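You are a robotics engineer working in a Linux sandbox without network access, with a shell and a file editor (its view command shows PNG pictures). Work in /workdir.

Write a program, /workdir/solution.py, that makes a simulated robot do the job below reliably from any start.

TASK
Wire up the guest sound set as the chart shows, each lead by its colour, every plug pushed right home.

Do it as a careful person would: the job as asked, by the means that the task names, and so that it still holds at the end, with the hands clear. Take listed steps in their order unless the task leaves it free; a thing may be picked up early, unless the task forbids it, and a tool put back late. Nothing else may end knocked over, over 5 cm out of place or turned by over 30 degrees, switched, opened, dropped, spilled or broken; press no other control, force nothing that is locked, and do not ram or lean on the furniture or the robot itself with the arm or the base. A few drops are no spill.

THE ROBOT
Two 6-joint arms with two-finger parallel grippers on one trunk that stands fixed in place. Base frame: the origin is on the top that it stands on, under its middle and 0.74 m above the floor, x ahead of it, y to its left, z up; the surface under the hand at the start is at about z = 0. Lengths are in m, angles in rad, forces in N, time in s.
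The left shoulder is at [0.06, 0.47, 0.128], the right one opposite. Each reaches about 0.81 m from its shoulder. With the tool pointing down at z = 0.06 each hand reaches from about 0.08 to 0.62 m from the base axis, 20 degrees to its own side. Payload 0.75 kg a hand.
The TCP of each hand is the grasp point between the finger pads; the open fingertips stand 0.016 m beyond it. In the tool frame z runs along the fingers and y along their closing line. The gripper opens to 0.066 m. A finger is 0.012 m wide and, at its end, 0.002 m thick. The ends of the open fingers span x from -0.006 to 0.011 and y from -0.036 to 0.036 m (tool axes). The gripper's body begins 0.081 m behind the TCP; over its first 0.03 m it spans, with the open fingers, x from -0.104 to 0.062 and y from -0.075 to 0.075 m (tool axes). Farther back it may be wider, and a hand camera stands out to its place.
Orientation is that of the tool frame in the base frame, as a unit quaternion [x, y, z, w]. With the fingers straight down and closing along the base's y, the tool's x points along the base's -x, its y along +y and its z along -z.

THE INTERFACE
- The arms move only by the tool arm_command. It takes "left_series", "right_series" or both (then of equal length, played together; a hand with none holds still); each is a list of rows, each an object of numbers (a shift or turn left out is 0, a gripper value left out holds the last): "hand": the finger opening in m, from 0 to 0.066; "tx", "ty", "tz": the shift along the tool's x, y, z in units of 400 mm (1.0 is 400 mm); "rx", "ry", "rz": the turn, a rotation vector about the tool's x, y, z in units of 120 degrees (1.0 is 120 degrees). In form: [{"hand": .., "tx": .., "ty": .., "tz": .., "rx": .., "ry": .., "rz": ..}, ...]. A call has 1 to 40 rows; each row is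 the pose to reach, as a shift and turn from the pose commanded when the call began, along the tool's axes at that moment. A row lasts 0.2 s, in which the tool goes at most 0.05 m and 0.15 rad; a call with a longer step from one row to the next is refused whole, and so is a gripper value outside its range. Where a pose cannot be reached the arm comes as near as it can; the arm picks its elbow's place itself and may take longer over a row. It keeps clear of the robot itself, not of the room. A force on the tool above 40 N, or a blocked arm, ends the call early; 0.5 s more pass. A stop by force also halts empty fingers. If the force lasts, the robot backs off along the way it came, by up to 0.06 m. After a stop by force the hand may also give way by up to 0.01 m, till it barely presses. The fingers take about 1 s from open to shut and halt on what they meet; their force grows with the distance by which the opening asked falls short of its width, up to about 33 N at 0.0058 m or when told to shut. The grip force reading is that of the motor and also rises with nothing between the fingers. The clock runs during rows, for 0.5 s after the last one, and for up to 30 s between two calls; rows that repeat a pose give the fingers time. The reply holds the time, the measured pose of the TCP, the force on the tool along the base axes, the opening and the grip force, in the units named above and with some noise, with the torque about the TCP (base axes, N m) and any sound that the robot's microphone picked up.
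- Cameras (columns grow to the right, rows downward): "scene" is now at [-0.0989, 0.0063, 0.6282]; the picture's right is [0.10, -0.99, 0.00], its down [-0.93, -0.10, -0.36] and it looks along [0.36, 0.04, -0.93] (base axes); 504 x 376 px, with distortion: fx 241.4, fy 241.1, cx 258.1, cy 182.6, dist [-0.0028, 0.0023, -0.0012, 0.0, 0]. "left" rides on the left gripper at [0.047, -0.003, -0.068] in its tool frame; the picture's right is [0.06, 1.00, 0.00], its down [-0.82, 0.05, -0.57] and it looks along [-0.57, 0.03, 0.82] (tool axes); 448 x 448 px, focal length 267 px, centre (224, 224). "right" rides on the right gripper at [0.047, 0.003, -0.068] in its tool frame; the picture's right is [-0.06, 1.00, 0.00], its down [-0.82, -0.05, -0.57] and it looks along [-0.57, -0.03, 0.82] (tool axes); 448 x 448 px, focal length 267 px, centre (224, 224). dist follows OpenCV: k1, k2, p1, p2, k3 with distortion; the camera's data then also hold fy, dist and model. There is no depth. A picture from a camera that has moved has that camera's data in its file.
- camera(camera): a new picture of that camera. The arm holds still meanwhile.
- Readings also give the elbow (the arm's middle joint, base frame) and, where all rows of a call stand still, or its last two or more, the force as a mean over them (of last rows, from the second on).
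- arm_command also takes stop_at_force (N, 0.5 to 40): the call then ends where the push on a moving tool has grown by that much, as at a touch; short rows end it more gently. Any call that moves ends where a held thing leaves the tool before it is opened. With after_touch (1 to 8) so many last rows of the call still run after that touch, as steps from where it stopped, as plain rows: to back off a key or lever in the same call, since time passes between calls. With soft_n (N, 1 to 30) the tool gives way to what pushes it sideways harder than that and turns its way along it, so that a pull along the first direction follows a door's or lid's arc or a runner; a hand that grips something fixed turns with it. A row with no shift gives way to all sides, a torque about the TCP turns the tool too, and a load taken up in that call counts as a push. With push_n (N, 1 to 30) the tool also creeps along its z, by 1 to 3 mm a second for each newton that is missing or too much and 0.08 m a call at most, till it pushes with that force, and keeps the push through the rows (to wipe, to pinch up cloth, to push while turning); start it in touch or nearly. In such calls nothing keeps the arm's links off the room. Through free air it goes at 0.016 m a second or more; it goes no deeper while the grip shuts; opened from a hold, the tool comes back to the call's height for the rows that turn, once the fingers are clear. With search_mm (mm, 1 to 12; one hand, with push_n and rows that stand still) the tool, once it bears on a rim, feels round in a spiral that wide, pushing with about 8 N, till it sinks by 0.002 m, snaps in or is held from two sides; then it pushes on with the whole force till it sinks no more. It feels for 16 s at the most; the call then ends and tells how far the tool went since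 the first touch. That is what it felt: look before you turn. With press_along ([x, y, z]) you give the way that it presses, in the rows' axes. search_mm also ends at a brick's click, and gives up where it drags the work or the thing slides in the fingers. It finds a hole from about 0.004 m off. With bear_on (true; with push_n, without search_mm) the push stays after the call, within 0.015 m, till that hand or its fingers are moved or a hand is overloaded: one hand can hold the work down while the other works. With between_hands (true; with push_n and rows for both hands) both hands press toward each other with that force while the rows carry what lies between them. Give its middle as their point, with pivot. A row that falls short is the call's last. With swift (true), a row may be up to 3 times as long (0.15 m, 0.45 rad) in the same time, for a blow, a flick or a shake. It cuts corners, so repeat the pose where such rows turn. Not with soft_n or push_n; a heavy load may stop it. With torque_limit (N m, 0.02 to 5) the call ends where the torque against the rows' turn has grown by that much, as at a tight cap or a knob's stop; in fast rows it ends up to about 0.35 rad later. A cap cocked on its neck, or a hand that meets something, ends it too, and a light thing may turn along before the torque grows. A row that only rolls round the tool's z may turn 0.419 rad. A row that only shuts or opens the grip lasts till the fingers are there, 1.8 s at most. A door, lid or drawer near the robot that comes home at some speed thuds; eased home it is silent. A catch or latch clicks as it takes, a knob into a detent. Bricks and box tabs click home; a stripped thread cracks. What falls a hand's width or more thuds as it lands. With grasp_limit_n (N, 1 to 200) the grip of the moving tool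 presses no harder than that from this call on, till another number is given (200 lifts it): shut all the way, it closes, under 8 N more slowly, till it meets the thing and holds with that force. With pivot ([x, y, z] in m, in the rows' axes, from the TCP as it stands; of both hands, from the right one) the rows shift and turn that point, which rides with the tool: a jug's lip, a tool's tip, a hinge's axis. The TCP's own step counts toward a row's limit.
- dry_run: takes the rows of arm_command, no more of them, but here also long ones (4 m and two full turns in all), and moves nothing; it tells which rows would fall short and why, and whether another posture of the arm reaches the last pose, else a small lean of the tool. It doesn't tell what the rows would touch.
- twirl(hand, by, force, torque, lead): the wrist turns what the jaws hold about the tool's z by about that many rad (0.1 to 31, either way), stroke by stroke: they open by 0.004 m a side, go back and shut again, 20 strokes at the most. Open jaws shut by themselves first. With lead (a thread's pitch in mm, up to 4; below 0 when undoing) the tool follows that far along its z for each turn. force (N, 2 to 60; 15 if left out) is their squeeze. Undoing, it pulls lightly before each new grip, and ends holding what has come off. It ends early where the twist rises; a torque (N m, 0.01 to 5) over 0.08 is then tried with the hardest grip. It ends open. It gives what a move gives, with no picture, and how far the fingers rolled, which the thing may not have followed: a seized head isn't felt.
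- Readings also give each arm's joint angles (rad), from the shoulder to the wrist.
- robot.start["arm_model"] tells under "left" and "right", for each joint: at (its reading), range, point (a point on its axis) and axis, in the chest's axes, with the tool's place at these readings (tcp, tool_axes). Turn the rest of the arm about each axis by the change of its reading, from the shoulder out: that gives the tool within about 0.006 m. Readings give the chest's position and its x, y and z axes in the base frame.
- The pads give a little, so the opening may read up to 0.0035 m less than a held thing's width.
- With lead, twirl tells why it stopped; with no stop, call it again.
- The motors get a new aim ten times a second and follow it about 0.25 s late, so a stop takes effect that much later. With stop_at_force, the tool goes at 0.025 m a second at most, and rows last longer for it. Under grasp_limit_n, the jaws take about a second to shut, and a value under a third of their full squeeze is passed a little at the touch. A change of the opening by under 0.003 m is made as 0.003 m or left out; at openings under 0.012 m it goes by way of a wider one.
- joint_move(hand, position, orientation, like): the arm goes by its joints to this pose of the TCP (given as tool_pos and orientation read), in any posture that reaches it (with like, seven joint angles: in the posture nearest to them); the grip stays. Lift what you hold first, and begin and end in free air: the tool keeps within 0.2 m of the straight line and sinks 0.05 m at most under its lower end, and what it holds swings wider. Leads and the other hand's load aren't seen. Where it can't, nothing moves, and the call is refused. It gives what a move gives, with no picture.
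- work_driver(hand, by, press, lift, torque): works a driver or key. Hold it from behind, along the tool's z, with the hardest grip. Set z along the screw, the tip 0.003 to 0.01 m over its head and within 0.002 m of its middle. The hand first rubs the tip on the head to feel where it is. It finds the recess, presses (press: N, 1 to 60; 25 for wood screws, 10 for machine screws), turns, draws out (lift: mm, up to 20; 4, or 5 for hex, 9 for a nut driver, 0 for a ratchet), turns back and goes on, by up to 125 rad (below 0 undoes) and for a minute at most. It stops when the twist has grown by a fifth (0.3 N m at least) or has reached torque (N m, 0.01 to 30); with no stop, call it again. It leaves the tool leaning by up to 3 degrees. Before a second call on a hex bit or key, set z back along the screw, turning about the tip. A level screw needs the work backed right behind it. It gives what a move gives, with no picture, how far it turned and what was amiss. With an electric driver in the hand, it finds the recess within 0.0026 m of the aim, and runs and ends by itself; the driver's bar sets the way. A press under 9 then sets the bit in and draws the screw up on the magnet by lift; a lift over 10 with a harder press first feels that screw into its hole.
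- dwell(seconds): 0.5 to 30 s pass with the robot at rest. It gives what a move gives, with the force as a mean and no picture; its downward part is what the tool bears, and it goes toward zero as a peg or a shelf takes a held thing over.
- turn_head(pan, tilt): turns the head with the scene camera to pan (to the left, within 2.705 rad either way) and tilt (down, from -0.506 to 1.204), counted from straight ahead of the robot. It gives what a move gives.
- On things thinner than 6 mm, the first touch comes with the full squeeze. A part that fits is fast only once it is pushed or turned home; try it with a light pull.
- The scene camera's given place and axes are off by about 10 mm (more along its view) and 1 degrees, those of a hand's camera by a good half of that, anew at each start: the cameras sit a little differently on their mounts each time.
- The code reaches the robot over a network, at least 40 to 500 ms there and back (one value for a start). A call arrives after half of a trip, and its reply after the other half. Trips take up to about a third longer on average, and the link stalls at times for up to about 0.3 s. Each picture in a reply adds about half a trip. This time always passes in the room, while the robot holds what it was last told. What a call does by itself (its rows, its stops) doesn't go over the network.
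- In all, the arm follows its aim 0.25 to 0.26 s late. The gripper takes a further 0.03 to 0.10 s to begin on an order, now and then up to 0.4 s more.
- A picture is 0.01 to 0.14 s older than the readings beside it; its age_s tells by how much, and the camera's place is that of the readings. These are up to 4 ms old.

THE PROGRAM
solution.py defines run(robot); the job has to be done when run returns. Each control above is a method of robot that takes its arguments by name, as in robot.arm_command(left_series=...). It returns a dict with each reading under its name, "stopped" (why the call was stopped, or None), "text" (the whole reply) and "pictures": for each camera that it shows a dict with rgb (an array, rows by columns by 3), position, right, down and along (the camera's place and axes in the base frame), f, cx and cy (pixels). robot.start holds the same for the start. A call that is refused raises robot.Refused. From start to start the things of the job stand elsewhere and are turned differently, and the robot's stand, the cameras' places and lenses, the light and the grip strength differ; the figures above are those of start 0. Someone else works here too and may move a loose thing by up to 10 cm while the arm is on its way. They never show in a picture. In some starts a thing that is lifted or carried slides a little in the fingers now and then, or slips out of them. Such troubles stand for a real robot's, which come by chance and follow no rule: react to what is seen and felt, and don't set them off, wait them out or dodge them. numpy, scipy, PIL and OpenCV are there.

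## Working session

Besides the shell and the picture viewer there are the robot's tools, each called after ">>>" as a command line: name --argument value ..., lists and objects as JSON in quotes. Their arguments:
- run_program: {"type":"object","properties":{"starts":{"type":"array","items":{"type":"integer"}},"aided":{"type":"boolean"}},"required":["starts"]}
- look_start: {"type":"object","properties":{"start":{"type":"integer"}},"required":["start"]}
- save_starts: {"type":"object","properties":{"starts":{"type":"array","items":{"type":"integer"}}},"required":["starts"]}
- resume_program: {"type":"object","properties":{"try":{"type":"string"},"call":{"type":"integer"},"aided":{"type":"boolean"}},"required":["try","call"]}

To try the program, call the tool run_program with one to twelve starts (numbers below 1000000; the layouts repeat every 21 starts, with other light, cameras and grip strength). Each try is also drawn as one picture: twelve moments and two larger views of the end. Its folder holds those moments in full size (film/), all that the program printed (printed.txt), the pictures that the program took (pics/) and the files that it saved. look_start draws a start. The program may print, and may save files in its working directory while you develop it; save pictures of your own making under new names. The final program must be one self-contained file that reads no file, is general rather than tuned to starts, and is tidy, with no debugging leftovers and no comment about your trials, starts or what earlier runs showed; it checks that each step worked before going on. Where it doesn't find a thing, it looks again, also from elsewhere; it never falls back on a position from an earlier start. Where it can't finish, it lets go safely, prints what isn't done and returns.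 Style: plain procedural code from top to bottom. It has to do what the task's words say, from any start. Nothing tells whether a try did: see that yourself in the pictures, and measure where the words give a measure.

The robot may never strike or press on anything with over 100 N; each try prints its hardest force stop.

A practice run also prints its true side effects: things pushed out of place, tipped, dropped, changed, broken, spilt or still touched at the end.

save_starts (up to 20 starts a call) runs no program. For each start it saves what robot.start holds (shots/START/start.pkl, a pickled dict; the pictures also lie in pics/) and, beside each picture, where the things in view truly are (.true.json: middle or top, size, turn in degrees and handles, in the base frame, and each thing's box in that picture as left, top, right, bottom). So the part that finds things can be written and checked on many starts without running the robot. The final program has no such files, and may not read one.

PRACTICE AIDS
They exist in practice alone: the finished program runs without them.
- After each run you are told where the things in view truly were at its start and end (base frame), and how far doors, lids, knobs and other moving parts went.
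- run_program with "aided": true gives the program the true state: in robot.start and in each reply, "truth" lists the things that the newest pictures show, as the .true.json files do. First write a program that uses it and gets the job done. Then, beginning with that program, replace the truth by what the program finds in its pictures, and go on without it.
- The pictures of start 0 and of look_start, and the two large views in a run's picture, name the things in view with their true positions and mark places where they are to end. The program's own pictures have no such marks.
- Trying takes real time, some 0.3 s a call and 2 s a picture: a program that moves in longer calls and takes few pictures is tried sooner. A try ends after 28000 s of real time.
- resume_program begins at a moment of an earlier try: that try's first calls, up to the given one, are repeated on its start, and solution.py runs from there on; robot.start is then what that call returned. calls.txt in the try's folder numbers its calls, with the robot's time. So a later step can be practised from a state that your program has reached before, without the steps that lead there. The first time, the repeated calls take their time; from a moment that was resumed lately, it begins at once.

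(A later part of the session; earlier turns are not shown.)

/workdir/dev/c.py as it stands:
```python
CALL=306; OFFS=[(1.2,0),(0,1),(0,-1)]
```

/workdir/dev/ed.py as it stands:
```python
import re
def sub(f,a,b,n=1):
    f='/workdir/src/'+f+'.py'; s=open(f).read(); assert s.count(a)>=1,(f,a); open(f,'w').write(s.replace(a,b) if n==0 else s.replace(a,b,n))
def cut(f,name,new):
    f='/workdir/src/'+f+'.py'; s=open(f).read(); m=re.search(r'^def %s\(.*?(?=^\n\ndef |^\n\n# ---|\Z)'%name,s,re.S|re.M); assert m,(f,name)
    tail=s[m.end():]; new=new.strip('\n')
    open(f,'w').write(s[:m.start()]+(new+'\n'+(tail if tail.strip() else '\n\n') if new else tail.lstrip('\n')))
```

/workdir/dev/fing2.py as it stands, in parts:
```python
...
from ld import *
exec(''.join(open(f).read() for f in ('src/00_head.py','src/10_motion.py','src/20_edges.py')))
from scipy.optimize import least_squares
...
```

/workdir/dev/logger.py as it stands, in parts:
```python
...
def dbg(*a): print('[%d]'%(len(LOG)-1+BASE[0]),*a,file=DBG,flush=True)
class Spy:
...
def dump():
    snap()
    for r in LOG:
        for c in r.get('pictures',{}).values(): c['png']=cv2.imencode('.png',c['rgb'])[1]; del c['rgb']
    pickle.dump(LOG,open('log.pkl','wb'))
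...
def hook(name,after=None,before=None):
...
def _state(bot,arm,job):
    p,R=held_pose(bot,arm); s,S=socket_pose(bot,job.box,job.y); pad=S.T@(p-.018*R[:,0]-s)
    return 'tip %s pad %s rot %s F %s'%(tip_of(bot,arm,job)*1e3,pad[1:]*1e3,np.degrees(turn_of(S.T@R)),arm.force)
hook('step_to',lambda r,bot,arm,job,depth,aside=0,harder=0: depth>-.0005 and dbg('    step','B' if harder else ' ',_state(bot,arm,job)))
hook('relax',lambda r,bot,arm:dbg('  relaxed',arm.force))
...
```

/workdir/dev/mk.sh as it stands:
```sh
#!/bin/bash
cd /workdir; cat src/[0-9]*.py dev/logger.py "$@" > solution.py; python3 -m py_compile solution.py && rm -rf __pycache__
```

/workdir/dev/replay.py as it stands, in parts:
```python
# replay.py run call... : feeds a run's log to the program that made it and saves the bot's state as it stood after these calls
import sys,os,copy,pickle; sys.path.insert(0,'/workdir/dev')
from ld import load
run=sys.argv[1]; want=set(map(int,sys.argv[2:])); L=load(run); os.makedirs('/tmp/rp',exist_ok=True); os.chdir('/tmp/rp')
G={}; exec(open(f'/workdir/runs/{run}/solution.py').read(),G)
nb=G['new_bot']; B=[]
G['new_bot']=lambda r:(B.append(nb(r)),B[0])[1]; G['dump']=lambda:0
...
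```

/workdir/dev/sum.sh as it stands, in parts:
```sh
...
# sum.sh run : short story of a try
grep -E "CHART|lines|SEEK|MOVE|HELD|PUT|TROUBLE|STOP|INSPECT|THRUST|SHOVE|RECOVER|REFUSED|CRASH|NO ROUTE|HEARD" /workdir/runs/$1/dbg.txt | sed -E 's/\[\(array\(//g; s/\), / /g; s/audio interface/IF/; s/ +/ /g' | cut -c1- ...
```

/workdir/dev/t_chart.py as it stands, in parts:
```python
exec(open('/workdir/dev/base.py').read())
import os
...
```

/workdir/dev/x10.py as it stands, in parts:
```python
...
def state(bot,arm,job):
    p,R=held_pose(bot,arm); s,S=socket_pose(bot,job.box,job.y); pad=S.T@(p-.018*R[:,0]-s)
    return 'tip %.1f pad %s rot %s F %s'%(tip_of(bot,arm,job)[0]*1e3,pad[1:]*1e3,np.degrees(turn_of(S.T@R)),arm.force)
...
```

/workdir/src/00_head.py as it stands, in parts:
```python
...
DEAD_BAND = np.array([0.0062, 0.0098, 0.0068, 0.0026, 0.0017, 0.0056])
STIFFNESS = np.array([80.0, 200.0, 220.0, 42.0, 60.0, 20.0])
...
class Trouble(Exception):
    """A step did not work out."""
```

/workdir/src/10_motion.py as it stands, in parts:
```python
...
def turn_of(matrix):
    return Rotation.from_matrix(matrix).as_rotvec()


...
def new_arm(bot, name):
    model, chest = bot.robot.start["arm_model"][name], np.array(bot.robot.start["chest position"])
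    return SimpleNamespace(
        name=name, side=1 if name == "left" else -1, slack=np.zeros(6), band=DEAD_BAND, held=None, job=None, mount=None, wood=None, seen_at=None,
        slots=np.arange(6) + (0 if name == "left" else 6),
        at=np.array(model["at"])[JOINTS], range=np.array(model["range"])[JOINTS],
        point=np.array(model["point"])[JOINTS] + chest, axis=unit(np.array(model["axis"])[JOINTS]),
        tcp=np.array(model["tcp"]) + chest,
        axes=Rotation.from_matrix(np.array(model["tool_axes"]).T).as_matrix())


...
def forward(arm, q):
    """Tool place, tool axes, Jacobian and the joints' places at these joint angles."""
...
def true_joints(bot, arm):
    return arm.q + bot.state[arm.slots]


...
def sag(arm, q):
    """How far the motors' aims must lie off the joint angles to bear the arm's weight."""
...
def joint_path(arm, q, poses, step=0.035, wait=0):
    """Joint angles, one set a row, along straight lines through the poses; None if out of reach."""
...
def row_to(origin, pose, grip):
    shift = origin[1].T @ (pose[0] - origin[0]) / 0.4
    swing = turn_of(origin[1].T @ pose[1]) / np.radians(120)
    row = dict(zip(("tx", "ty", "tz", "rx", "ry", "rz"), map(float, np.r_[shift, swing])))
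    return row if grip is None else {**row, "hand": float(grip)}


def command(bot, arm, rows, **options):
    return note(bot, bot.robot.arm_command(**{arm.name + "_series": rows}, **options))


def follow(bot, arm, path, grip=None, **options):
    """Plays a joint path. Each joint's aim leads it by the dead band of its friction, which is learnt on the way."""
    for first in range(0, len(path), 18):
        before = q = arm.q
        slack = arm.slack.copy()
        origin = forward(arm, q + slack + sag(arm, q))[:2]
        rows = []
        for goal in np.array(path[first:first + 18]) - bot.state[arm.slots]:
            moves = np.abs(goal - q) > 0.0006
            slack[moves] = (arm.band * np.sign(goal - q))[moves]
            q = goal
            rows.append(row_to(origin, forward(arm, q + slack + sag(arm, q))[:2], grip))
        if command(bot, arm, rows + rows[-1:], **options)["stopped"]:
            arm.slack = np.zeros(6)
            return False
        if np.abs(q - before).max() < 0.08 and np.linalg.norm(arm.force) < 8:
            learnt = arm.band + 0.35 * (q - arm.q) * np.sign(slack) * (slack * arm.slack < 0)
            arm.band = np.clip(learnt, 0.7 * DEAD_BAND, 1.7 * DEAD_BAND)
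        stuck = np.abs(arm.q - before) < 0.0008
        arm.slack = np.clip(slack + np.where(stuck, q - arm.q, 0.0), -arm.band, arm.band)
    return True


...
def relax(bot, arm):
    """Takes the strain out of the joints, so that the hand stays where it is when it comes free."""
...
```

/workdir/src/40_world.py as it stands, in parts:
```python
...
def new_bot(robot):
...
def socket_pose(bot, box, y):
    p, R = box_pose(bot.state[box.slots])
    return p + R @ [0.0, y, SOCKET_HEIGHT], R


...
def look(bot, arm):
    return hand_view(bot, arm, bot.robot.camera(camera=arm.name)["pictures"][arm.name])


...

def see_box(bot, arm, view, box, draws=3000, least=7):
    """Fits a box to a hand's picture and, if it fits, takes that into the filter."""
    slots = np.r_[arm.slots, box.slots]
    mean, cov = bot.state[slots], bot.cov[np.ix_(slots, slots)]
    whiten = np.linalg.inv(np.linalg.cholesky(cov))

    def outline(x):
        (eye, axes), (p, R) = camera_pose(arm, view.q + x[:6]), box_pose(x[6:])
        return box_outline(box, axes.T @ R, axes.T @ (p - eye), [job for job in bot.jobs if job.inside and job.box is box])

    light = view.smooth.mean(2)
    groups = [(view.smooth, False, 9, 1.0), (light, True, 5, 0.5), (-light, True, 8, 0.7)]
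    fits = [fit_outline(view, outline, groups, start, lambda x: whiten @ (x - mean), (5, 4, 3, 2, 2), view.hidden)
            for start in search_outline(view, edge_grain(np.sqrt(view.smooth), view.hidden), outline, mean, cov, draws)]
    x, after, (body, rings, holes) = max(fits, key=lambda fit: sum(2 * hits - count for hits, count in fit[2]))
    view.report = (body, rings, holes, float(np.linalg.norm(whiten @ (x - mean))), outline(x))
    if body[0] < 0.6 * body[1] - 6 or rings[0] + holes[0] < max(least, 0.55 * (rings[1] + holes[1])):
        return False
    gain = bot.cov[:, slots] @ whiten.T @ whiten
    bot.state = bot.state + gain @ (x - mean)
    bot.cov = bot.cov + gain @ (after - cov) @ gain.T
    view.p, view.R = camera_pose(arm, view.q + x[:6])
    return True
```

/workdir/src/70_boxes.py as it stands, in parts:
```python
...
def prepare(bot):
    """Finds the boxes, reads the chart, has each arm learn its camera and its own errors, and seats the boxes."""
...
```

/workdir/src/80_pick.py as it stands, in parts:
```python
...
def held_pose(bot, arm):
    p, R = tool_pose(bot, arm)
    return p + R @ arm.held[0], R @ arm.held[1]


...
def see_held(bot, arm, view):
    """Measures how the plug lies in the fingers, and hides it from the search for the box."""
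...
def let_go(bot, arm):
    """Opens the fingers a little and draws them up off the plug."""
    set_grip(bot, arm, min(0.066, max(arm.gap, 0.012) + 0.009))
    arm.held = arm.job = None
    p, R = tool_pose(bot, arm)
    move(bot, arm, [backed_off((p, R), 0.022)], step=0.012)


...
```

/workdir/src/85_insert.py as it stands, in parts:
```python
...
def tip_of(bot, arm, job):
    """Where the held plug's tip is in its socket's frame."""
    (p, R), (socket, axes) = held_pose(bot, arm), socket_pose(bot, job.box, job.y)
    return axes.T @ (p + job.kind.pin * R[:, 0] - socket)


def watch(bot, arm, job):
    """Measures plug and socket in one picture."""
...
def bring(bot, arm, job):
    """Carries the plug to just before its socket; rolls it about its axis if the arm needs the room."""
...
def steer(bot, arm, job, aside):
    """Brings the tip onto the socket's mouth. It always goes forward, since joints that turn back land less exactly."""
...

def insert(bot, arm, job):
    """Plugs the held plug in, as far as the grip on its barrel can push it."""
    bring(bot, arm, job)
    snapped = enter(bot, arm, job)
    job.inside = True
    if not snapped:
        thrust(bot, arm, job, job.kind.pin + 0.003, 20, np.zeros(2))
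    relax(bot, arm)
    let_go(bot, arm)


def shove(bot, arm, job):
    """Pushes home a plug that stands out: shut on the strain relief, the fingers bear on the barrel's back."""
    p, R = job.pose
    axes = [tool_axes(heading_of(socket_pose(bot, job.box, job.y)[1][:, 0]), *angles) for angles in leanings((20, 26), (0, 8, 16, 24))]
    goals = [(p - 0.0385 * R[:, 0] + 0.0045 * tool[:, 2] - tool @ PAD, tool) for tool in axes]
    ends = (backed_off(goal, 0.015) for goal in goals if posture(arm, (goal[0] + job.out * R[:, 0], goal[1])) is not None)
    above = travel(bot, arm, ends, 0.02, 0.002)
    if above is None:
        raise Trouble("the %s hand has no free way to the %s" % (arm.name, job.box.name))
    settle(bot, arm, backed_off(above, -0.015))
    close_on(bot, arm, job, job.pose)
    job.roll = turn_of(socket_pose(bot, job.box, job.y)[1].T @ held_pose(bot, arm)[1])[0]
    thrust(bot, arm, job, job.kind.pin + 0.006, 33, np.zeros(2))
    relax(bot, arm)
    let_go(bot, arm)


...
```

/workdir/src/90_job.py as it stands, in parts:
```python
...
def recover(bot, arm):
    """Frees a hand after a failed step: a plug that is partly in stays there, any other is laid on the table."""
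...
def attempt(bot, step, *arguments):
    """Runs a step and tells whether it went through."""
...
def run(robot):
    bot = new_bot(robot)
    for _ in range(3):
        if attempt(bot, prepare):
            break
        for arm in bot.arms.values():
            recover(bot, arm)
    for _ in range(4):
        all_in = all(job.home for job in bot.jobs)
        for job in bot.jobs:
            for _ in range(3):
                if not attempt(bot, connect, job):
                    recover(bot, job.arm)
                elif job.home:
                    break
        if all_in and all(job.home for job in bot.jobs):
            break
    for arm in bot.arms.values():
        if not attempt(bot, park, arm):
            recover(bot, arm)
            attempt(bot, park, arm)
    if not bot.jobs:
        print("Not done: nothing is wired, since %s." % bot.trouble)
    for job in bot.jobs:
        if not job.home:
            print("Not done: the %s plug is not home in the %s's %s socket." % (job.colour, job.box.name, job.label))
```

```bash
cd /workdir && python3 - <<'E'
import sys; sys.path.insert(0,'/workdir/dev')
from ed import *
sub('10_motion','slack=np.zeros(6), band=DEAD_BAND, held=None, job=None, mount=None, wood=None, seen_at=None,','band=DEAD_BAND, held=None, job=None, mount=None, wood=None, seen_at=None,')
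sub('40_world','''    for arm in bot.arms.values():
        place =''','''    for arm in bot.arms.values():
        arm.aim = arm.q
        place =''')
cut('10_motion','follow','''
def drive(bot, arm, aims, grip=None, **options):
    """Takes the motors' aims through these joint angles; tells whether nothing stopped the arm."""
    pose_of = lambda q: forward(arm, q + sag(arm, q))[:2]
    last, origin, rows = arm.aim, pose_of(arm.aim), []
    for aim in aims:
        before, after = pose_of(last), pose_of(aim)
        if np.linalg.norm(after[0] - before[0]) > 0.048 or np.linalg.norm(turn_of(after[1] @ before[1].T)) > 0.145:
            rows.append(row_to(origin, pose_of((last + aim) / 2), grip))
        rows.append(row_to(origin, after, grip))
        last = aim
    stopped = command(bot, arm, rows + rows[-1:], **options)["stopped"]
    arm.aim = arm.q if stopped else last
    return not stopped


def follow(bot, arm, path, grip=None, **options):
    """Plays a joint path. Each joint's aim leads it by the dead band of its friction, which is learnt on the way."""
    for first in range(0, len(path), 18):
        before = q = arm.q
        old = np.clip(arm.aim - q, -arm.band, arm.band)
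        lead, aims = old, []
        for goal in np.array(path[first:first + 18]) - bot.state[arm.slots]:
            lead = np.where(np.abs(goal - q) > 0.0006, arm.band * np.sign(goal - q), lead)
            aims.append(goal + lead)
            q = goal
        if not drive(bot, arm, aims, grip, **options):
            return False
        if np.abs(q - before).max() < 0.08 and np.linalg.norm(arm.force) < 8:
            learnt = arm.band + 0.35 * (q - arm.q) * np.sign(lead) * (lead * old < 0)
            arm.band = np.clip(learnt, 0.7 * DEAD_BAND, 1.7 * DEAD_BAND)
        stuck = np.abs(arm.q - before) < 0.0008
        arm.aim = arm.q + np.clip(lead + np.where(stuck, q - arm.q, 0.0), -arm.band, arm.band)
    return True
''')
sub('10_motion','arm.slack = np.zeros(6)','arm.aim = arm.q',0)
sub('40_world','''    if body[0] < 0.6 * body[1] - 6 or rings[0] + holes[0] < max(least, 0.55 * (rings[1] + holes[1])):
        return False''','''    by_sockets = body[0] >= 0.6 * body[1] - 6 and rings[0] + holes[0] >= max(7, 0.55 * (rings[1] + holes[1]))
    if not by_sockets and body[0] < max(45, 0.82 * body[1]):
        return False''')
sub('40_world','draws=3000, least=7','draws=3000')
cut('85_insert','step_to','''
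def joints_for(bot, arm, job, depth, aside):
    """Joint angles that put the held plug's tip this deep into its socket."""
    q, goal = true_joints(bot, arm), aim(bot, arm, job, depth, aside)
    R = forward(arm, q)[1]
    if np.linalg.norm(turn_of(goal[1] @ R.T)) < 0.014:
        goal = goal[0] + (goal[1] - R) @ (arm.held[0] + job.kind.pin * arm.held[1][:, 0]), R
    path = joint_path(arm, q, [goal], 0.012)
    if path is None:
        raise Trouble("the %s is out of reach" % job.box.name)
    return path


def step_to(bot, arm, job, depth, aside=(0.0, 0.0)):
    follow(bot, arm, joints_for(bot, arm, job, depth, aside))
''')
cut('85_insert','thrust','''
def thrust(bot, arm, job, most, aside=(0.0, 0.0)):
    """Pushes the plug along its socket's axis till it snaps home or holds out against that force; tells whether it snapped.

    The soft joints are aimed at the axis, each strained by just its share of the force, so that the pin does not wedge.
    """
    way, depth, push = socket_pose(bot, job.box, job.y)[1][:, 0], tip_of(bot, arm, job)[0], 0.0
    for _ in range(40):
        q = joints_for(bot, arm, job, depth + 0.0025, aside)[-1]
        p, _, jacobian, _ = forward(arm, q)
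        torque = jacobian.T @ np.r_[way, np.cross(held_pose(bot, arm)[0] - p, way)] * push
        lead = arm.band * np.clip(2 * np.linalg.solve(jacobian, np.r_[way, 0.0, 0.0, 0.0]), -1, 1)
        free = drive(bot, arm, [q - bot.state[arm.slots] + lead + torque / STIFFNESS])
        last, depth, snapped = depth, tip_of(bot, arm, job)[0], "snap" in bot.heard
        push = max(0.0, push + 1200 * (last + 0.0025 - depth))
        if snapped or not free or depth > job.kind.pin + 0.005 or push > (most if depth > 0.002 else 12):
            break
    drive(bot, arm, np.linspace(arm.aim, arm.q, 4)[1:])
    return snapped
''')
cut('85_insert','enter','')
cut('85_insert','insert','''
def insert(bot, arm, job):
    """Plugs the held plug in, as far as the grip on its barrel can push it; if it bears on the rim, tries a little to one side."""
    bring(bot, arm, job)
    for aside in 0.0012 * np.array([(0, 0), (0, 1), (0, -1), (1, 0), (-1, 0)]):
        steer(bot, arm, job, aside)
        job.inside = True
        if not thrust(bot, arm, job, 24, aside):
            see_held(bot, arm, look(bot, arm))
            job.inside = tip_of(bot, arm, job)[0] > 0.002
        if job.inside:
            return let_go(bot, arm)
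        step_to(bot, arm, job, -0.012)
        watch(bot, arm, job)
    raise Trouble("the %s plug does not enter the %s" % (job.colour, job.box.name))
''')
sub('85_insert','''    thrust(bot, arm, job, job.kind.pin + 0.006, 33, np.zeros(2))
    relax(bot, arm)
''','''    thrust(bot, arm, job, 35)
''')
sub('85_insert','0.0045 * tool[:, 2]','0.0065 * tool[:, 2]')
s=open('/workdir/dev/logger.py').read()
i=s.index("hook('step_to'"); j=s.index('\n',i)
s=s[:i]+"""import sys
def _drv(r,bot,arm,*a,**k):
    f=sys._getframe(2)
    if f.f_code.co_name=='thrust': dbg('    push %.0f'%f.f_locals['push'],_state(bot,arm,arm.job),'M',arm.moment*100)
hook('drive',_drv)"""+s[j:]
open('/workdir/dev/logger.py','w').write(s)
open('/workdir/dev/only.py','w').write('''_rc=read_chart
def read_chart(bot): return [j for j in _rc(bot) if j.colour in ONLY]
def run(robot):
    robot=Spy(robot)
    try:
        bot=new_bot(robot); prepare(bot)
        for job in bot.jobs:
            if not attempt(bot,connect,job): recover(bot,job.arm)
    except Exception: dbg('CRASH',traceback.format_exc()); raise
    finally: dump()
''')
E
echo "ONLY=('red','blue')" > dev/c.py; dev/mk.sh dev/c.py dev/only.py
```

```text
(no output)
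```

>>> run_program --starts '[0,12]' --aided true

```text
start 0: the program ran to its end; ended at 388 s after 253 calls; force stops 0; side effects: none; picture: runs/023_start0/film.png
truly, at the start (base frame, m): yellow lead middle [0.189, 0.186, 0.003]; yellow plug middle [0.116, 0.069, 0.006], turned 144.0 degrees; yellow plug middle [0.149, 0.044, 0.006], turned 144.0 degrees; red lead middle [0.261, 0.361, 0.003]; red plug middle [0.237, 0.211, 0.007], turned 179.0 degrees; red plug middle [0.279, 0.21, 0.007], turned 179.0 degrees; blue lead middle [0.237, -0.149, 0.003]; blue plug middle [0.227, 0.002, 0.007], turned -4.0 degrees; blue plug middle [0.269, -0.001, 0.007], turned -4.0 degrees; purple lead middle [0.085, -0.179, 0.003]; purple plug middle [0.132, -0.046, 0.006], turned -28.0 degrees; purple plug middle [0.169, -0.066, 0.006], turned -28.0 degrees; mic preamp middle [0.358, 0.292, 0.037], turned -83.0 degrees; jingle player middle [0.366, 0.423, 0.032], turned -87.0 degrees; headphone amp middle [0.367, -0.092, 0.037], turned -85.0 degrees; audio interface middle [0.359, 0.101, 0.039], turned -92.0 degrees
truly, at the end (base frame, m): yellow lead middle [0.189, 0.186, 0.003]; yellow plug middle [0.116, 0.069, 0.006], turned 144.0 degrees; yellow plug middle [0.15, 0.044, 0.006], turned 144.0 degrees; red lead middle [0.182, 0.213, 0.012]; red plug middle [0.326, 0.126, 0.03], turned -90.0 degrees; red plug middle [0.325, 0.293, 0.03], turned -90.0 degrees; blue lead middle [0.181, -0.023, 0.015]; blue plug middle [0.326, 0.066, 0.03], turned -89.0 degrees; blue plug middle [0.326, -0.092, 0.03], turned -90.0 degrees; purple lead middle [0.085, -0.179, 0.003]; purple plug middle [0.132, -0.046, 0.006], turned -28.0 degrees;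 purple plug middle [0.169, -0.066, 0.006], turned -28.0 degrees; audio interface middle [0.381, 0.096, 0.039], turned -90.0 degrees; headphone amp middle [0.381, -0.091, 0.037], turned -90.0 degrees; jingle player middle [0.381, 0.423, 0.032], turned -90.0 degrees; mic preamp middle [0.38, 0.293, 0.037], turned -90.0 degrees

start 12: the program ran to its end; ended at 429 s after 262 calls; force stops 0; side effects: none; picture: runs/023_start12/film.png
truly, at the start (base frame, m): yellow lead middle [0.129, 0.25, 0.003]; yellow plug middle [0.134, 0.106, 0.006], turned -170.0 degrees; yellow plug middle [0.175, 0.113, 0.006], turned -170.0 degrees; red lead middle [0.231, 0.188, 0.003]; red plug middle [0.248, 0.038, 0.007], turned -166.0 degrees; red plug middle [0.288, 0.048, 0.007], turned -165.0 degrees; blue lead middle [0.217, -0.299, 0.003]; blue plug middle [0.23, -0.148, 0.007], turned -13.0 degrees; blue plug middle [0.272, -0.157, 0.007], turned -13.0 degrees; purple lead middle [0.107, -0.198, 0.003]; purple plug middle [0.096, -0.057, 0.006], turned -4.0 degrees; purple plug middle [0.138, -0.061, 0.006], turned -4.0 degrees; mic preamp middle [0.322, 0.21, 0.037], turned -88.0 degrees; headphone amp middle [0.359, -0.178, 0.037], turned -99.0 degrees; audio interface middle [0.379, 0.014, 0.039], turned -90.0 degrees; field recorder middle [0.346, -0.313, 0.031], turned -108.0 degrees
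truly, at the end (base frame, m): yellow lead middle [0.124, 0.248, 0.003]; yellow plug middle [0.137, 0.106, 0.006], turned -166.0 degrees; yellow plug middle [0.175, 0.113, 0.006], turned -170.0 degrees; red lead middle [0.181, 0.128, 0.015]; red plug middle [0.326, 0.044, 0.03], turned -90.0 degrees; red plug middle [0.325, 0.209, 0.03], turned -90.0 degrees; blue lead middle [0.181, -0.105, 0.016]; blue plug middle [0.326, -0.016, 0.03], turned -90.0 degrees; blue plug middle [0.326, -0.178, 0.03], turned -90.0 degrees; purple lead middle [0.096, -0.196, 0.003]; purple plug middle [0.094, -0.056, 0.006], turned -20.0 degrees; purple plug middle [0.138, -0.061, 0.006], turned -4.0 degrees; audio interface middle [0.381, 0.014, 0.039], turned -90.0 degrees; headphone amp middle [0.381, -0.178, 0.037], turned -90.0 degrees; mic preamp middle [0.381, 0.209, 0.037], turned -90.0 degrees; wiring chart middle [0.546, -0.017, 0.139], turned -90.0 degrees
```

```bash
cd /workdir; for s in 0 12; do grep -E "push|THRUST|SHOVE|INSPECT.*True|closed st -3" runs/023_start$s/dbg.txt | sed -E 's/ +/ /g; s/\[ /[/g; s/pad \[[^]]*\] //; s/\[\(array.*//' | cut -c1-110 | awk '/push 0 /{c++; if(c%3!=1) next} {print}'; done
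```

```text
[88] push 0 tip [-1. 0.2 -0.2] rot [0.2 0.2 0.2] F [-3.1 2.7 -0.9] M [-3. -5. 5.]
[90] push 1 tip [4. 0.1 0.6] rot [0.2 0.3 0.3] F [-4.2 1.8 0.1] M [-4. -6. 4.]
[92] push 3 tip [7.1 -0.4 0.4] rot [0.4 0.7 0.1] F [-4.4 2. -2.8] M [-7. 3. 3.]
[93] push 3 tip [10.4 -0.8 1.1] rot [-0.1 0.2 0. ] F [-3.8 -0.2 1.8] M [10. 8. 15.]
[94] push 2 tip [10.9 -1.1 0.9] rot [-0.2 0.4 -0.3] F [-6.3 1.7 1.7] M [3. -10. 4.]
[95] push 4 tip [11.2 -1.2 0.7] rot [-0.3 0.6 -0.8] F [-10. 2. 1.9] M [7. -2. 5.]
[96] push 7 tip [13.2 -1.1 0.6] rot [-0.4 0.3 -0.4] F [-11.7 4.1 0.3] M [-5. 2. -2.]
[97] push 7 tip [14.4 -1.2 0.8] rot [-0.5 0.3 -0.7] F [-11.1 0.9 -4.1] M [6. 16. 1.]
[98] push 9 tip [17. -1. 0.5] rot [-0.1 0. -0.8] F [-11.6 1.4 -2.7] M [-2. 22. -1.]
[99] push 9 tip [18.7 -0.9 0.8] rot [-0.2 -0.1 -0.6] F [-16.2 1.9 -1.8] M [-14. -10. -13.]
[100] push 10 tip [18.1 -0.9 -0.1] rot [-0.1 0.2 -1. ] F [-17.7 4.4 -2.3] M [-13. -9. 3.]
[101] push 14 tip [18.9 -1.3 0.6] rot [-0.4 0. -0.5] F [-16.9 0.4 -1. ] M [-4. 35. -2.]
[102] push 15 tip [20.1 -1.2 0. ] rot [-0.3 0.1 -1.2] F [-20.6 -0.3 -1. ] M [14. 27. 8.]
[103] push 17 tip [20.3 -1.4 0.1] rot [-0.3 0. -1.4] F [-22.7 3.3 -3.7] M [-21. 11. 1.]
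[104] push 20 tip [21.8 -1.4 0.4] rot [-0.2 -0. -0.8] F [-26.6 3. -4.9] M [-30. 14. -6.]
[105] push 21 tip [31.5 -1.4 4.6] rot [-0.5 -1.5 -0.8] F [-20.7 2.1 -4.8] M [-11. 2. -7.]
[106] push 12 tip [31.6 -1.1 4.6] rot [-0.6 -1.3 -0.9] F [2.1 -2.9 -2.7] M [8. -8. 9.]
[106] THRUST True
[110] INSPECT red mic preamp True out -0.2 (66, 66) 
[147] push 0 tip [0.4 1.5 -0.6] rot [0.5 0. -0.2] F [-3.5 4.8 0.6] M [-7. -6. 4.]
[150] push 1 tip [8. -0.2 1.5] rot [0.4 0.1 0.2] F [-2.9 1.1 -0.6] M [5. 6. 3.]
[151] push 0 tip [9.6 0.2 0.8] rot [0.6 0.1 0. ] F [-4.2 3.6 1.4] M [-4. -11. 4.]
[152] push 1 tip [10.1 -0.8 1.2] rot [0.8 0.3 -0.4] F [-5.6 3.9 1.3] M [1. -3. 7.]
[153] push 3 tip [11.1 -0.9 0.9] rot [0.6 0.3 -0.2] F [-6. 1.9 2.6] M [9. 22. 11.]
[154] push 5 tip [12. -0.5 1. ] rot [0.7 0.2 -0.5] F [-10.3 5.5 0.8] M [-15. 8. 13.]
[155] push 7 tip [12.3 -1.3 1.6] rot [0.7 0.2 -0.6] F [-10.7 4.2 1.2] M [3. 20. 15.]
[156] push 10 tip [17.1 -0.5 0.8] rot [0.6 -0.4 -0.7] F [-11.4 2.3 -3.4] M [-2. 19. 1.]
[157] push 7 tip [18.1 -0.7 1. ] rot [0.5 -0.4 -0.8] F [-12.4 5.1 -0.5] M [-7. -12. 2.]
[158] push 9 tip [18.5 -1.1 0.9] rot [0.5 -0.2 -0.9] F [-16. 6. -0.5] M [-10. -9. -7.]
[159] push 11 tip [20.7 -0.7 0.2] rot [0.6 -0.2 -0.8] F [-17.7 6.1 -0.3] M [-12. -1. 8.]
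[160] push 12 tip [20.8 -1.1 -0.3] rot [0.9 0. -0.6] F [-19.9 8. -0.2] M [-8. -4. 15.]
[161] push 15 tip [27.2 -1.5 1.3] rot [0.4 -0.8 -0.9] F [-14.5 1.6 -3.8] M [6. 23. 4.]
[162] push 10 tip [28.7 -1.1 0.2] rot [0.4 -0.6 -0.9] F [-16.1 5.2 -0.8] M [-2. -3. 5.]
[163] push 11 tip [31.2 -0.6 0.1] rot [0.5 -0.3 -0.7] F [-17.2 4.4 -1.9] M [-7. 1. 2.]
[164] push 11 tip [31.2 -0.6 0.1] rot [0.5 -0.3 -0.7] F [0. -1.6 -2.2] M [-7. 3. 2.]
[164] THRUST True
[168] INSPECT red audio interface True out -0.5 (66, 66) 
[193] push 0 tip [2.8 -2.2 -0.8] rot [-0.5 -0.3 0.1] F [-2.4 -4.8 1.1] M [6. -8. 6.]
[195] push 2 tip [5.9 -0.6 0.6] rot [-0.3 -0.2 0.3] F [-4.1 -3.8 -1.5] M [3. 11. 5.]
[196] push 3 tip [9.1 -0.5 0.6] rot [-0.3 -0.4 0.3] F [-3.9 -3.1 -0.9] M [1. 6. 0.]
[197] push 2 tip [10.8 -0.3 0.9] rot [-0.2 -0.5 0.2] F [-4.9 -4.5 0.9] M [9. -7. 8.]
[198] push 3 tip [11.3 -0. 1.1] rot [-0.4 -0.3 0.4] F [-7.4 -5.1 1.1] M [6. -7. -5.]
[199] push 5 tip [11.3 0.1 0.9] rot [-0.7 -0.1 0.5] F [-8.9 -6.2 0.2] M [6. 4. -8.]
[200] push 8 tip [12.8 0.6 0.7] rot [-0.3 0. 0.4] F [-9.7 -1.1 0.6] M [-20. 7. -8.]
[201] push 10 tip [17.5 -0.7 -0.4] rot [-0.8 -0.4 1. ] F [-11. -4.1 -2.9] M [-1. 11. 3.]
[202] push 7 tip [18.6 -0.5 -0.1] rot [-0.5 -0.3 0.8] F [-11. -6.4 -0.8] M [10. -19. 5.]
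[203] push 8 tip [19.5 -0.3 -0.3] rot [-0.5 -0.2 0.7] F [-13.7 -8.1 0. ] M [3. -2. -5.]
[204] push 10 tip [20.1 0. -0.4] rot [-0.7 -0. 0.6] F [-16.3 -7.8 0.2] M [4. 0. 2.]
[205] push 13 tip [20.1 0.2 -0.8] rot [-0.7 -0. 0.7] F [-17.6 -4. -0.1] M [-22. 7. -17.]
[206] push 16 tip [20.8 -0.2 -0.8] rot [-0.8 -0. 0.9] F [-21. -6.7 -0.6] M [-17. 10. -15.]
[207] push 18 tip [31.2 -0.7 -0.4] rot [-0.2 -0.8 0.6] F [-15.4 -2.4 -5.5] M [-3. 35. -5.]
[208] push 8 tip [31.7 -0.6 0.2] rot [-0.3 -0.8 0.8] F [0.1 -1.3 -3.3] M [11. -7. 4.]
[208] THRUST True
[212] INSPECT blue headphone amp True out -0.6 (63, 63) 
[235] push 0 tip [0.8 -0.2 0.7] rot [-0.1 -0.6 0.2] F [-4.5 -11.5 -1. ] M [5. -3. -3.]
[237] push 2 tip [1.6 0.9 -0.3] rot [-0.2 -0.3 0.4] F [-3.7 0.5 3.5] M [-17. -8. -27.]
[238] push 5 tip [10.7 0.6 1.5] rot [0.3 -1.1 0.3] F [-7.8 -9.9 -1.1] M [10. 8. 7.]
[240] push 2 tip [11.3 1. 0.4] rot [0.3 -0. 0.2] F [-6.8 -7. 1.6] M [-14. 8. -19.]
[241] push 5 tip [17.9 0.8 1.5] rot [0.6 -0.5 0.2] F [-9.4 -11.7 0.1] M [7. 6. -6.]
[242] push 0 tip [17.5 1.1 -0.1] rot [0.5 -0.3 0.3] F [-8.3 -15.5 1.5] M [5. -8. -28.]
[243] push 4 tip [17.7 1.1 -0.4] rot [0.2 -0.2 0.3] F [-12.4 -15.9 2.6] M [2. -9. -21.]
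[244] push 7 tip [18.1 1.2 0.1] rot [0.2 -0.4 0.3] F [-13.9 -14. 1.7] M [5. 12. -21.]
[245] push 9 tip [18.1 1.4 0.1] rot [0.2 -0.4 0.5] F [-13.4 -4.5 3.3] M [-5. 23. -25.]
[246] push 12 tip [18.9 1.4 0.2] rot [0.1 -0.6 0.6] F [-15.8 2. 6.3] M [-18. 40. -33.]
[247] push 14 tip [19.1 1.4 -0. ] rot [-0.2 -0.5 0.5] F [-20.9 -10.1 0.7] M [-3. 35. -21.]
[248] push 17 tip [30.3 0.5 1.4] rot [0.2 -1.5 0.4] F [-20.1 -8.6 -1.7] M [15. 30. -10.]
[249] push 6 tip [30.4 0.6 1.1] rot [0.2 -1.5 0.4] F [2.4 6.4 0.2] M [-9. 8. -8.]
[249] THRUST True
[253] INSPECT blue audio interface True out -0.3 (66, 66) 
[106] push 0 tip [0.6 -2.1 0.8] rot [0.3 -0.1 -0.2] F [-2.9 3.7 0.4] M [-6. 0. 6.]
[107] push 1 tip [3.6 -1. 0.9] rot [0.3 -0.1 -0.1] F [-3.4 3.5 -0.3] M [1. 2. 12.]
[110] push 1 tip [11.1 -1.3 1.4] rot [0.3 -0.2 -0.1] F [-5.3 4.3 0.6] M [0. -8. 10.]
[111] push 0 tip [10.8 -0.8 0.4] rot [0.6 -0. -0.3] F [-6. 4.3 3.1] M [9. -4. 12.]
[112] push 4 tip [12.4 -1.2 1.3] rot [0.5 -0. -0.4] F [-8.4 4.2 0.8] M [-8. 0. 6.]
[113] push 5 tip [15.2 -1.4 0.9] rot [0.6 -0.1 -0.2] F [-7. 3.6 0.2] M [0. 11. 15.]
[114] push 5 tip [17.7 -1. 0.7] rot [0.6 -0.1 -0.1] F [-8. 4.5 -1.1] M [-9. 2. 8.]
[115] push 5 tip [18.4 -1.2 0.7] rot [0.8 0.1 -0.2] F [-10.8 6.5 1.2] M [-5. -7. 9.]
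[116] push 7 tip [19.4 -1.2 0.4] rot [0.8 0.1 -0.4] F [-13.1 4.8 1.2] M [9. -1. 11.]
[117] push 8 tip [19.9 -1.1 0.4] rot [0.7 0.1 -0.3] F [-15.4 5. 0.5] M [10. 5. 15.]
[118] push 11 tip [20.2 -1.6 0.2] rot [0.7 0.1 -0.3] F [-18. 7.6 0.3] M [-12. 10. 12.]
[119] push 14 tip [24.1 -1.1 0.1] rot [0.8 -0. -0.6] F [-16.4 4.8 -2.6] M [12. 27. 9.]
[120] push 12 tip [28.1 -0.8 0.5] rot [0.1 -0.3 -0.3] F [-15. 3.3 -3. ] M [14. 23. 7.]
[121] push 10 tip [30. -1.1 0.6] rot [0.1 -0.5 -0.4] F [-13.3 4.2 -2.3] M [0. 35. 8.]
[122] push 11 tip [30. -1.1 0.6] rot [0.1 -0.5 -0.4] F [2.4 -1.4 -4. ] M [-8. 10. -5.]
[122] THRUST True
[126] INSPECT red mic preamp True out 0.3 (66, 66) 
[151] push 0 tip [1.5 -2. 0.7] rot [-0.2 -0.4 0.3] F [-5.1 6.8 0.8] M [-7. -9. 7.]
[152] push 2 tip [1.2 -1.6 0.3] rot [-0.1 -0.2 0.2] F [-7.6 9.5 2.1] M [0. -12. 6.]
[153] push 6 tip [1.3 -2.5 0.8] rot [-0.1 -0.2 -0.1] F [-10.5 6.7 1.5] M [-1. 10. 15.]
[154] push 8 tip [12.4 0.3 2.1] rot [-0.3 -0.9 -0.1] F [-8.8 3.7 -0.7] M [-2. 18. 2.]
[156] push 3 tip [12.4 -0.5 0.5] rot [0.1 0. -0.4] F [-9.6 8.3 3. ] M [3. 3. 22.]
[157] push 6 tip [17.9 -0.8 0.4] rot [-0.1 -0.2 -0.7] F [-9.1 7.2 -0.4] M [-9. 11. 12.]
[158] push 2 tip [17.9 -0.8 0.4] rot [-0.1 -0.2 -0.7] F [-7.1 7.2 4. ] M [7. 4. 20.]
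[159] push 5 tip [18. -0.8 -0.1] rot [0. -0.2 -0.7] F [-11.6 9.8 2.3] M [-12. 3. 22.]
[160] push 8 tip [19.1 -1.1 0.6] rot [0. -0.2 -1. ] F [-14.8 10.3 1.6] M [-8. 4. 25.]
[161] push 10 tip [19.3 -0.6 0.4] rot [0.2 -0.1 -0.5] F [-16.5 9.2 1.6] M [-11. 16. 9.]
[162] push 13 tip [19.8 -1. 0.1] rot [0.4 -0.2 -0.9] F [-17.6 7.6 0. ] M [-3. 31. 29.]
[163] push 15 tip [19.9 -1. -0. ] rot [0.6 -0.2 -0.8] F [-21.7 11.7 1.4] M [-14. 30. 16.]
[164] push 18 tip [30.6 -0.4 2. ] rot [0. -1. -0.2] F [-18.9 5.2 -1. ] M [1. 35. 0.]
[165] push 8 tip [30.6 -0.5 2. ] rot [0. -1. -0.3] F [-0.8 3.3 -0.6] M [1. 3. 4.]
[165] THRUST True
[169] INSPECT red audio interface True out -0.5 (66, 66) 
[197] push 1 tip [3.4 -0.6 0.4] rot [0.4 0.2 0. ] F [-2.6 -2.4 0.5] M [-4. 7. 3.]
[198] push 1 tip [4.8 0. 0.7] rot [0.4 0.2 0.1] F [-4.2 -4. -0.2] M [2. 5. -1.]
[199] push 2 tip [7.8 0.7 0.4] rot [0.9 0.2 -0. ] F [-3.2 -2.3 0.6] M [-4. 9. -2.]
[200] push 2 tip [10.7 -0.1 0.4] rot [0.4 0.1 -0.1] F [-4.3 -4.1 -1. ] M [7. -1. 3.]
[201] push 1 tip [10.8 0.1 0.3] rot [0.3 0.1 -0.2] F [-7.3 -4.4 1.6] M [10. -9. -5.]
[202] push 4 tip [11.8 0.3 -0. ] rot [0.3 0.2 -0. ] F [-7.4 -1.9 0.6] M [-9. 4. -4.]
[203] push 6 tip [12.6 0.1 -0.2] rot [0.4 0.3 0.1] F [-9.2 -2.8 0.2] M [-8. 22. -9.]
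[204] push 8 tip [15.7 0.1 -1. ] rot [0.4 0.2 0.5] F [-9.6 -2. -1.8] M [-3. 13. 3.]
[205] push 7 tip [17.3 1. -0.3] rot [0.6 0. 0.7] F [-9.4 -2.6 -2. ] M [-7. 17. 1.]
[206] push 8 tip [19.1 0.6 -0.5] rot [0.4 -0.1 0.4] F [-13.4 -5.6 0.1] M [19. 6. 8.]
[207] push 9 tip [19.1 0.9 -0.5] rot [0.3 -0.1 0.8] F [-15.9 -5.3 0.1] M [3. -4. -7.]
[208] push 12 tip [19.2 1. -0.6] rot [0.4 -0.1 0.7] F [-17.4 -6.9 -1.8] M [17. 3. -5.]
[209] push 15 tip [19.6 1.1 -0.8] rot [0.2 -0.2 0.9] F [-19.2 -4.1 -0.5] M [2. 22. -13.]
[210] push 17 tip [21.4 1.2 -0.6] rot [0.2 -0.4 0.8] F [-22.3 -5.6 -2.5] M [24. 19. -7.]
[211] push 18 tip [26.1 1.2 -0.4] rot [0. -0.7 1. ] F [-21.2 -3.1 -3.8] M [-7. 12. -9.]
[212] push 15 tip [31.6 0.4 -0.5] rot [0.1 -1. 0.5] F [-17. -2.2 -4. ] M [7. 16. 0.]
[213] push 12 tip [31.7 0.3 0.2] rot [0.3 -1.1 0.2] F [2.5 1.9 -0.3] M [-6. 10. 5.]
[213] THRUST True
[217] INSPECT blue headphone amp True out -0.7 (64, 64) 
[242] push 0 tip [2.1 -1.3 0.2] rot [-0.3 -0.4 -0.1] F [-3.9 -6.7 0.3] M [2. -4. 1.]
[244] push 1 tip [7.7 -0.5 0.1] rot [-0.6 -0.6 0.1] F [-3.7 -6.8 -0.2] M [10. -1. 4.]
[246] push 2 tip [9.9 0.3 0.4] rot [-0.5 0.2 0.4] F [-6.5 -7.4 0. ] M [4. 1. -4.]
[247] push 3 tip [10.5 0.1 0.6] rot [-0.9 0.3 0.8] F [-8. -8.6 -1.1] M [10. -6. -7.]
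[248] push 6 tip [11.7 0.3 0.2] rot [-0.7 0.3 0.6] F [-7.8 -5.1 1.4] M [-15. 4. -8.]
[249] push 7 tip [12.7 0.4 0.4] rot [-0.5 0.1 0.3] F [-9.7 -3.9 -0.1] M [-1. 18. -10.]
[250] push 9 tip [16.1 0.5 0.8] rot [-0.8 -0.5 0.8] F [-10.9 -5.1 -2.1] M [5. 23. -6.]
[251] push 8 tip [17.6 -0.2 -0.4] rot [-0.7 -0.4 0.7] F [-11.3 -4.4 0.4] M [-2. -8. -9.]
[252] push 9 tip [17.7 0.5 0.1] rot [-0.6 -0.4 0.7] F [-14.2 -9.1 -0.4] M [8. -3. 5.]
[253] push 12 tip [18.6 0.7 0.4] rot [-0.6 -0.4 0.6] F [-15.3 -5.5 -1.7] M [-1. 12. -8.]
[254] push 14 tip [20.3 0.9 0.4] rot [-0.7 -0.5 0.6] F [-18.5 -8.9 -0.9] M [11. 14. -8.]
[255] push 15 tip [28. 0.9 0.4] rot [-0.3 -1.2 0.6] F [-14.6 -0.1 -5.2] M [-10. 37. -5.]
[256] push 9 tip [29.4 0.3 -0.1] rot [-0.6 -0.3 0.5] F [-15.2 -10.1 -0.8] M [10. -10. -9.]
[257] push 10 tip [30.6 1. 0.1] rot [-0.7 -0.2 0.5] F [-16.7 -9.7 -1.1] M [8. -8. -3.]
[258] push 12 tip [31.2 0.1 -0.3] rot [-0.7 -0.1 0.4] F [-0.6 -4.1 -2.2] M [7. -19. -1.]
[258] THRUST True
[262] INSPECT blue audio interface True out -0.4 (64, 64) 
```

```bash
cd /workdir && awk -F'[][]' '($2>=10 && $2<=32) || ($2>=345 && $2<=362)' runs/022_start5/dbg.txt | sed -E 's/ +/ /g' | cut -c1-170; sed -n '26,28p;353,356p' runs/022_start5/calls.txt | cut -c1-250; ls runs/022_start5 runs/022_start5/pics | head -30 | tr '\n' ' '
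```

```text
[10] see_box mic preamp True ((55, 63), (28, 28), (12, 12)) 2.7 [379.5 205.3 -0.8]
[12] see_box audio interface True ((47, 60), (56, 56), (24, 24)) 0.7 [353.8 6.6 9.4]
[14] see_box jingle player True ((64, 64), (28, 28), (12, 12)) 1.5 [347.7 338.7 -0.1]
[14] SEAT mic preamp
[16] press 17 [367.8 192.4 29.6] [-8.4 3.3 0.7]
[17] press 17 [368.4 189.5 26.9] [-19.7 4.9 0.1]
[18] relaxed [-1. -0.4 1.2]
[21] see_box mic preamp True ((69, 74), (28, 28), (12, 12)) 0.7 [376.7 206.6 0.1]
[21] SEAT audio interface
[23] press 28 [335.8 -8.1 36.7] [-6. 5.7 0.4]
[24] press 28 [350.3 -17.4 36.8] [-15.8 8.2 1.5]
[25] press 28 [357.3 -22.7 36.1] [-25.2 15.3 4.9]
[26] STOP stopped in row 6 (left hand): the arm was blocked (hand on something outside); the commanded pose is now the m
[26] press 28 [364.5 -32.9 33. ] [-24.9 11.6 3.1]
[28] relaxed [ 0.9 -1.1 -1.6]
[31] see_box audio interface False ((42, 82), (6, 99), (7, 51)) 4.2 [311.6 7.1 0. ]
[345] relaxed [2. 1.8 1.3]
[349] see_box headphone amp True ((64, 70), (14, 14), (0, 0)) 1.9 [ 383.1 -193.9 0.1]
[349] INSPECT blue headphone amp True out -0.3 (64, 64) [(array([ 375., -187., 30.]), -88.0, 90)] [(array([ 430., -186., 37.]), -89.0, 0)]
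[349] CONNECT blue audio interface
[351] see_box audio interface True ((45, 56), (49, 49), (20, 20)) 3.0 [377. 12.7 1.1]
[351] INSPECT blue audio interface False out 15.0 (0, 64) [] [(array([431., 13., 39.]), -90.0, 0)]
[351] SEAT audio interface
[353] press 28 [373.2 10.6 46.1] [-12.1 -15.1 1.8]
[354] STOP stopped in row 3 (right hand): the force on the tool passed its limit at 40 N (the readings are from after the
[354] press 28 [373.1 8.3 43.9] [-24.6 -29.4 5.1]
[357] relaxed [-0.6 -1.8 -1.4]
[360] see_box audio interface True ((39, 52), (46, 46), (12, 12)) 6.6 [371. 12.3 0.8]
[362] see_box audio interface True ((51, 61), (54, 54), (14, 14)) 1.0 [370.8 12.2 0.7]
[362] INSPECT blue audio interface False out 15.0 (0, 66) [] [(array([431., 13., 39.]), -90.0, 0)]
26 53.1 s arm_command
27 54.8 s arm_command
28 56.6 s arm_command
353 523.5 s arm_command
354 524.7 s arm_command
355 526.5 s arm_command
356 528.2 s arm_command
runs/022_start5: calls.txt dbg.txt film film.png log.pkl pics printed.txt solution.py  runs/022_start5/pics: 000_left.json 000_left.png 000_right.json 000_right.png 000_scene.json 000_scene.png 005_scene.json 005_scene.png 007_scene.json 007_scene.png 009_left.json 009_left.png 012_left.json 012_left.png 014_left.json 014_left.png 017_left.json 017_left.png 026_left.json 
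```

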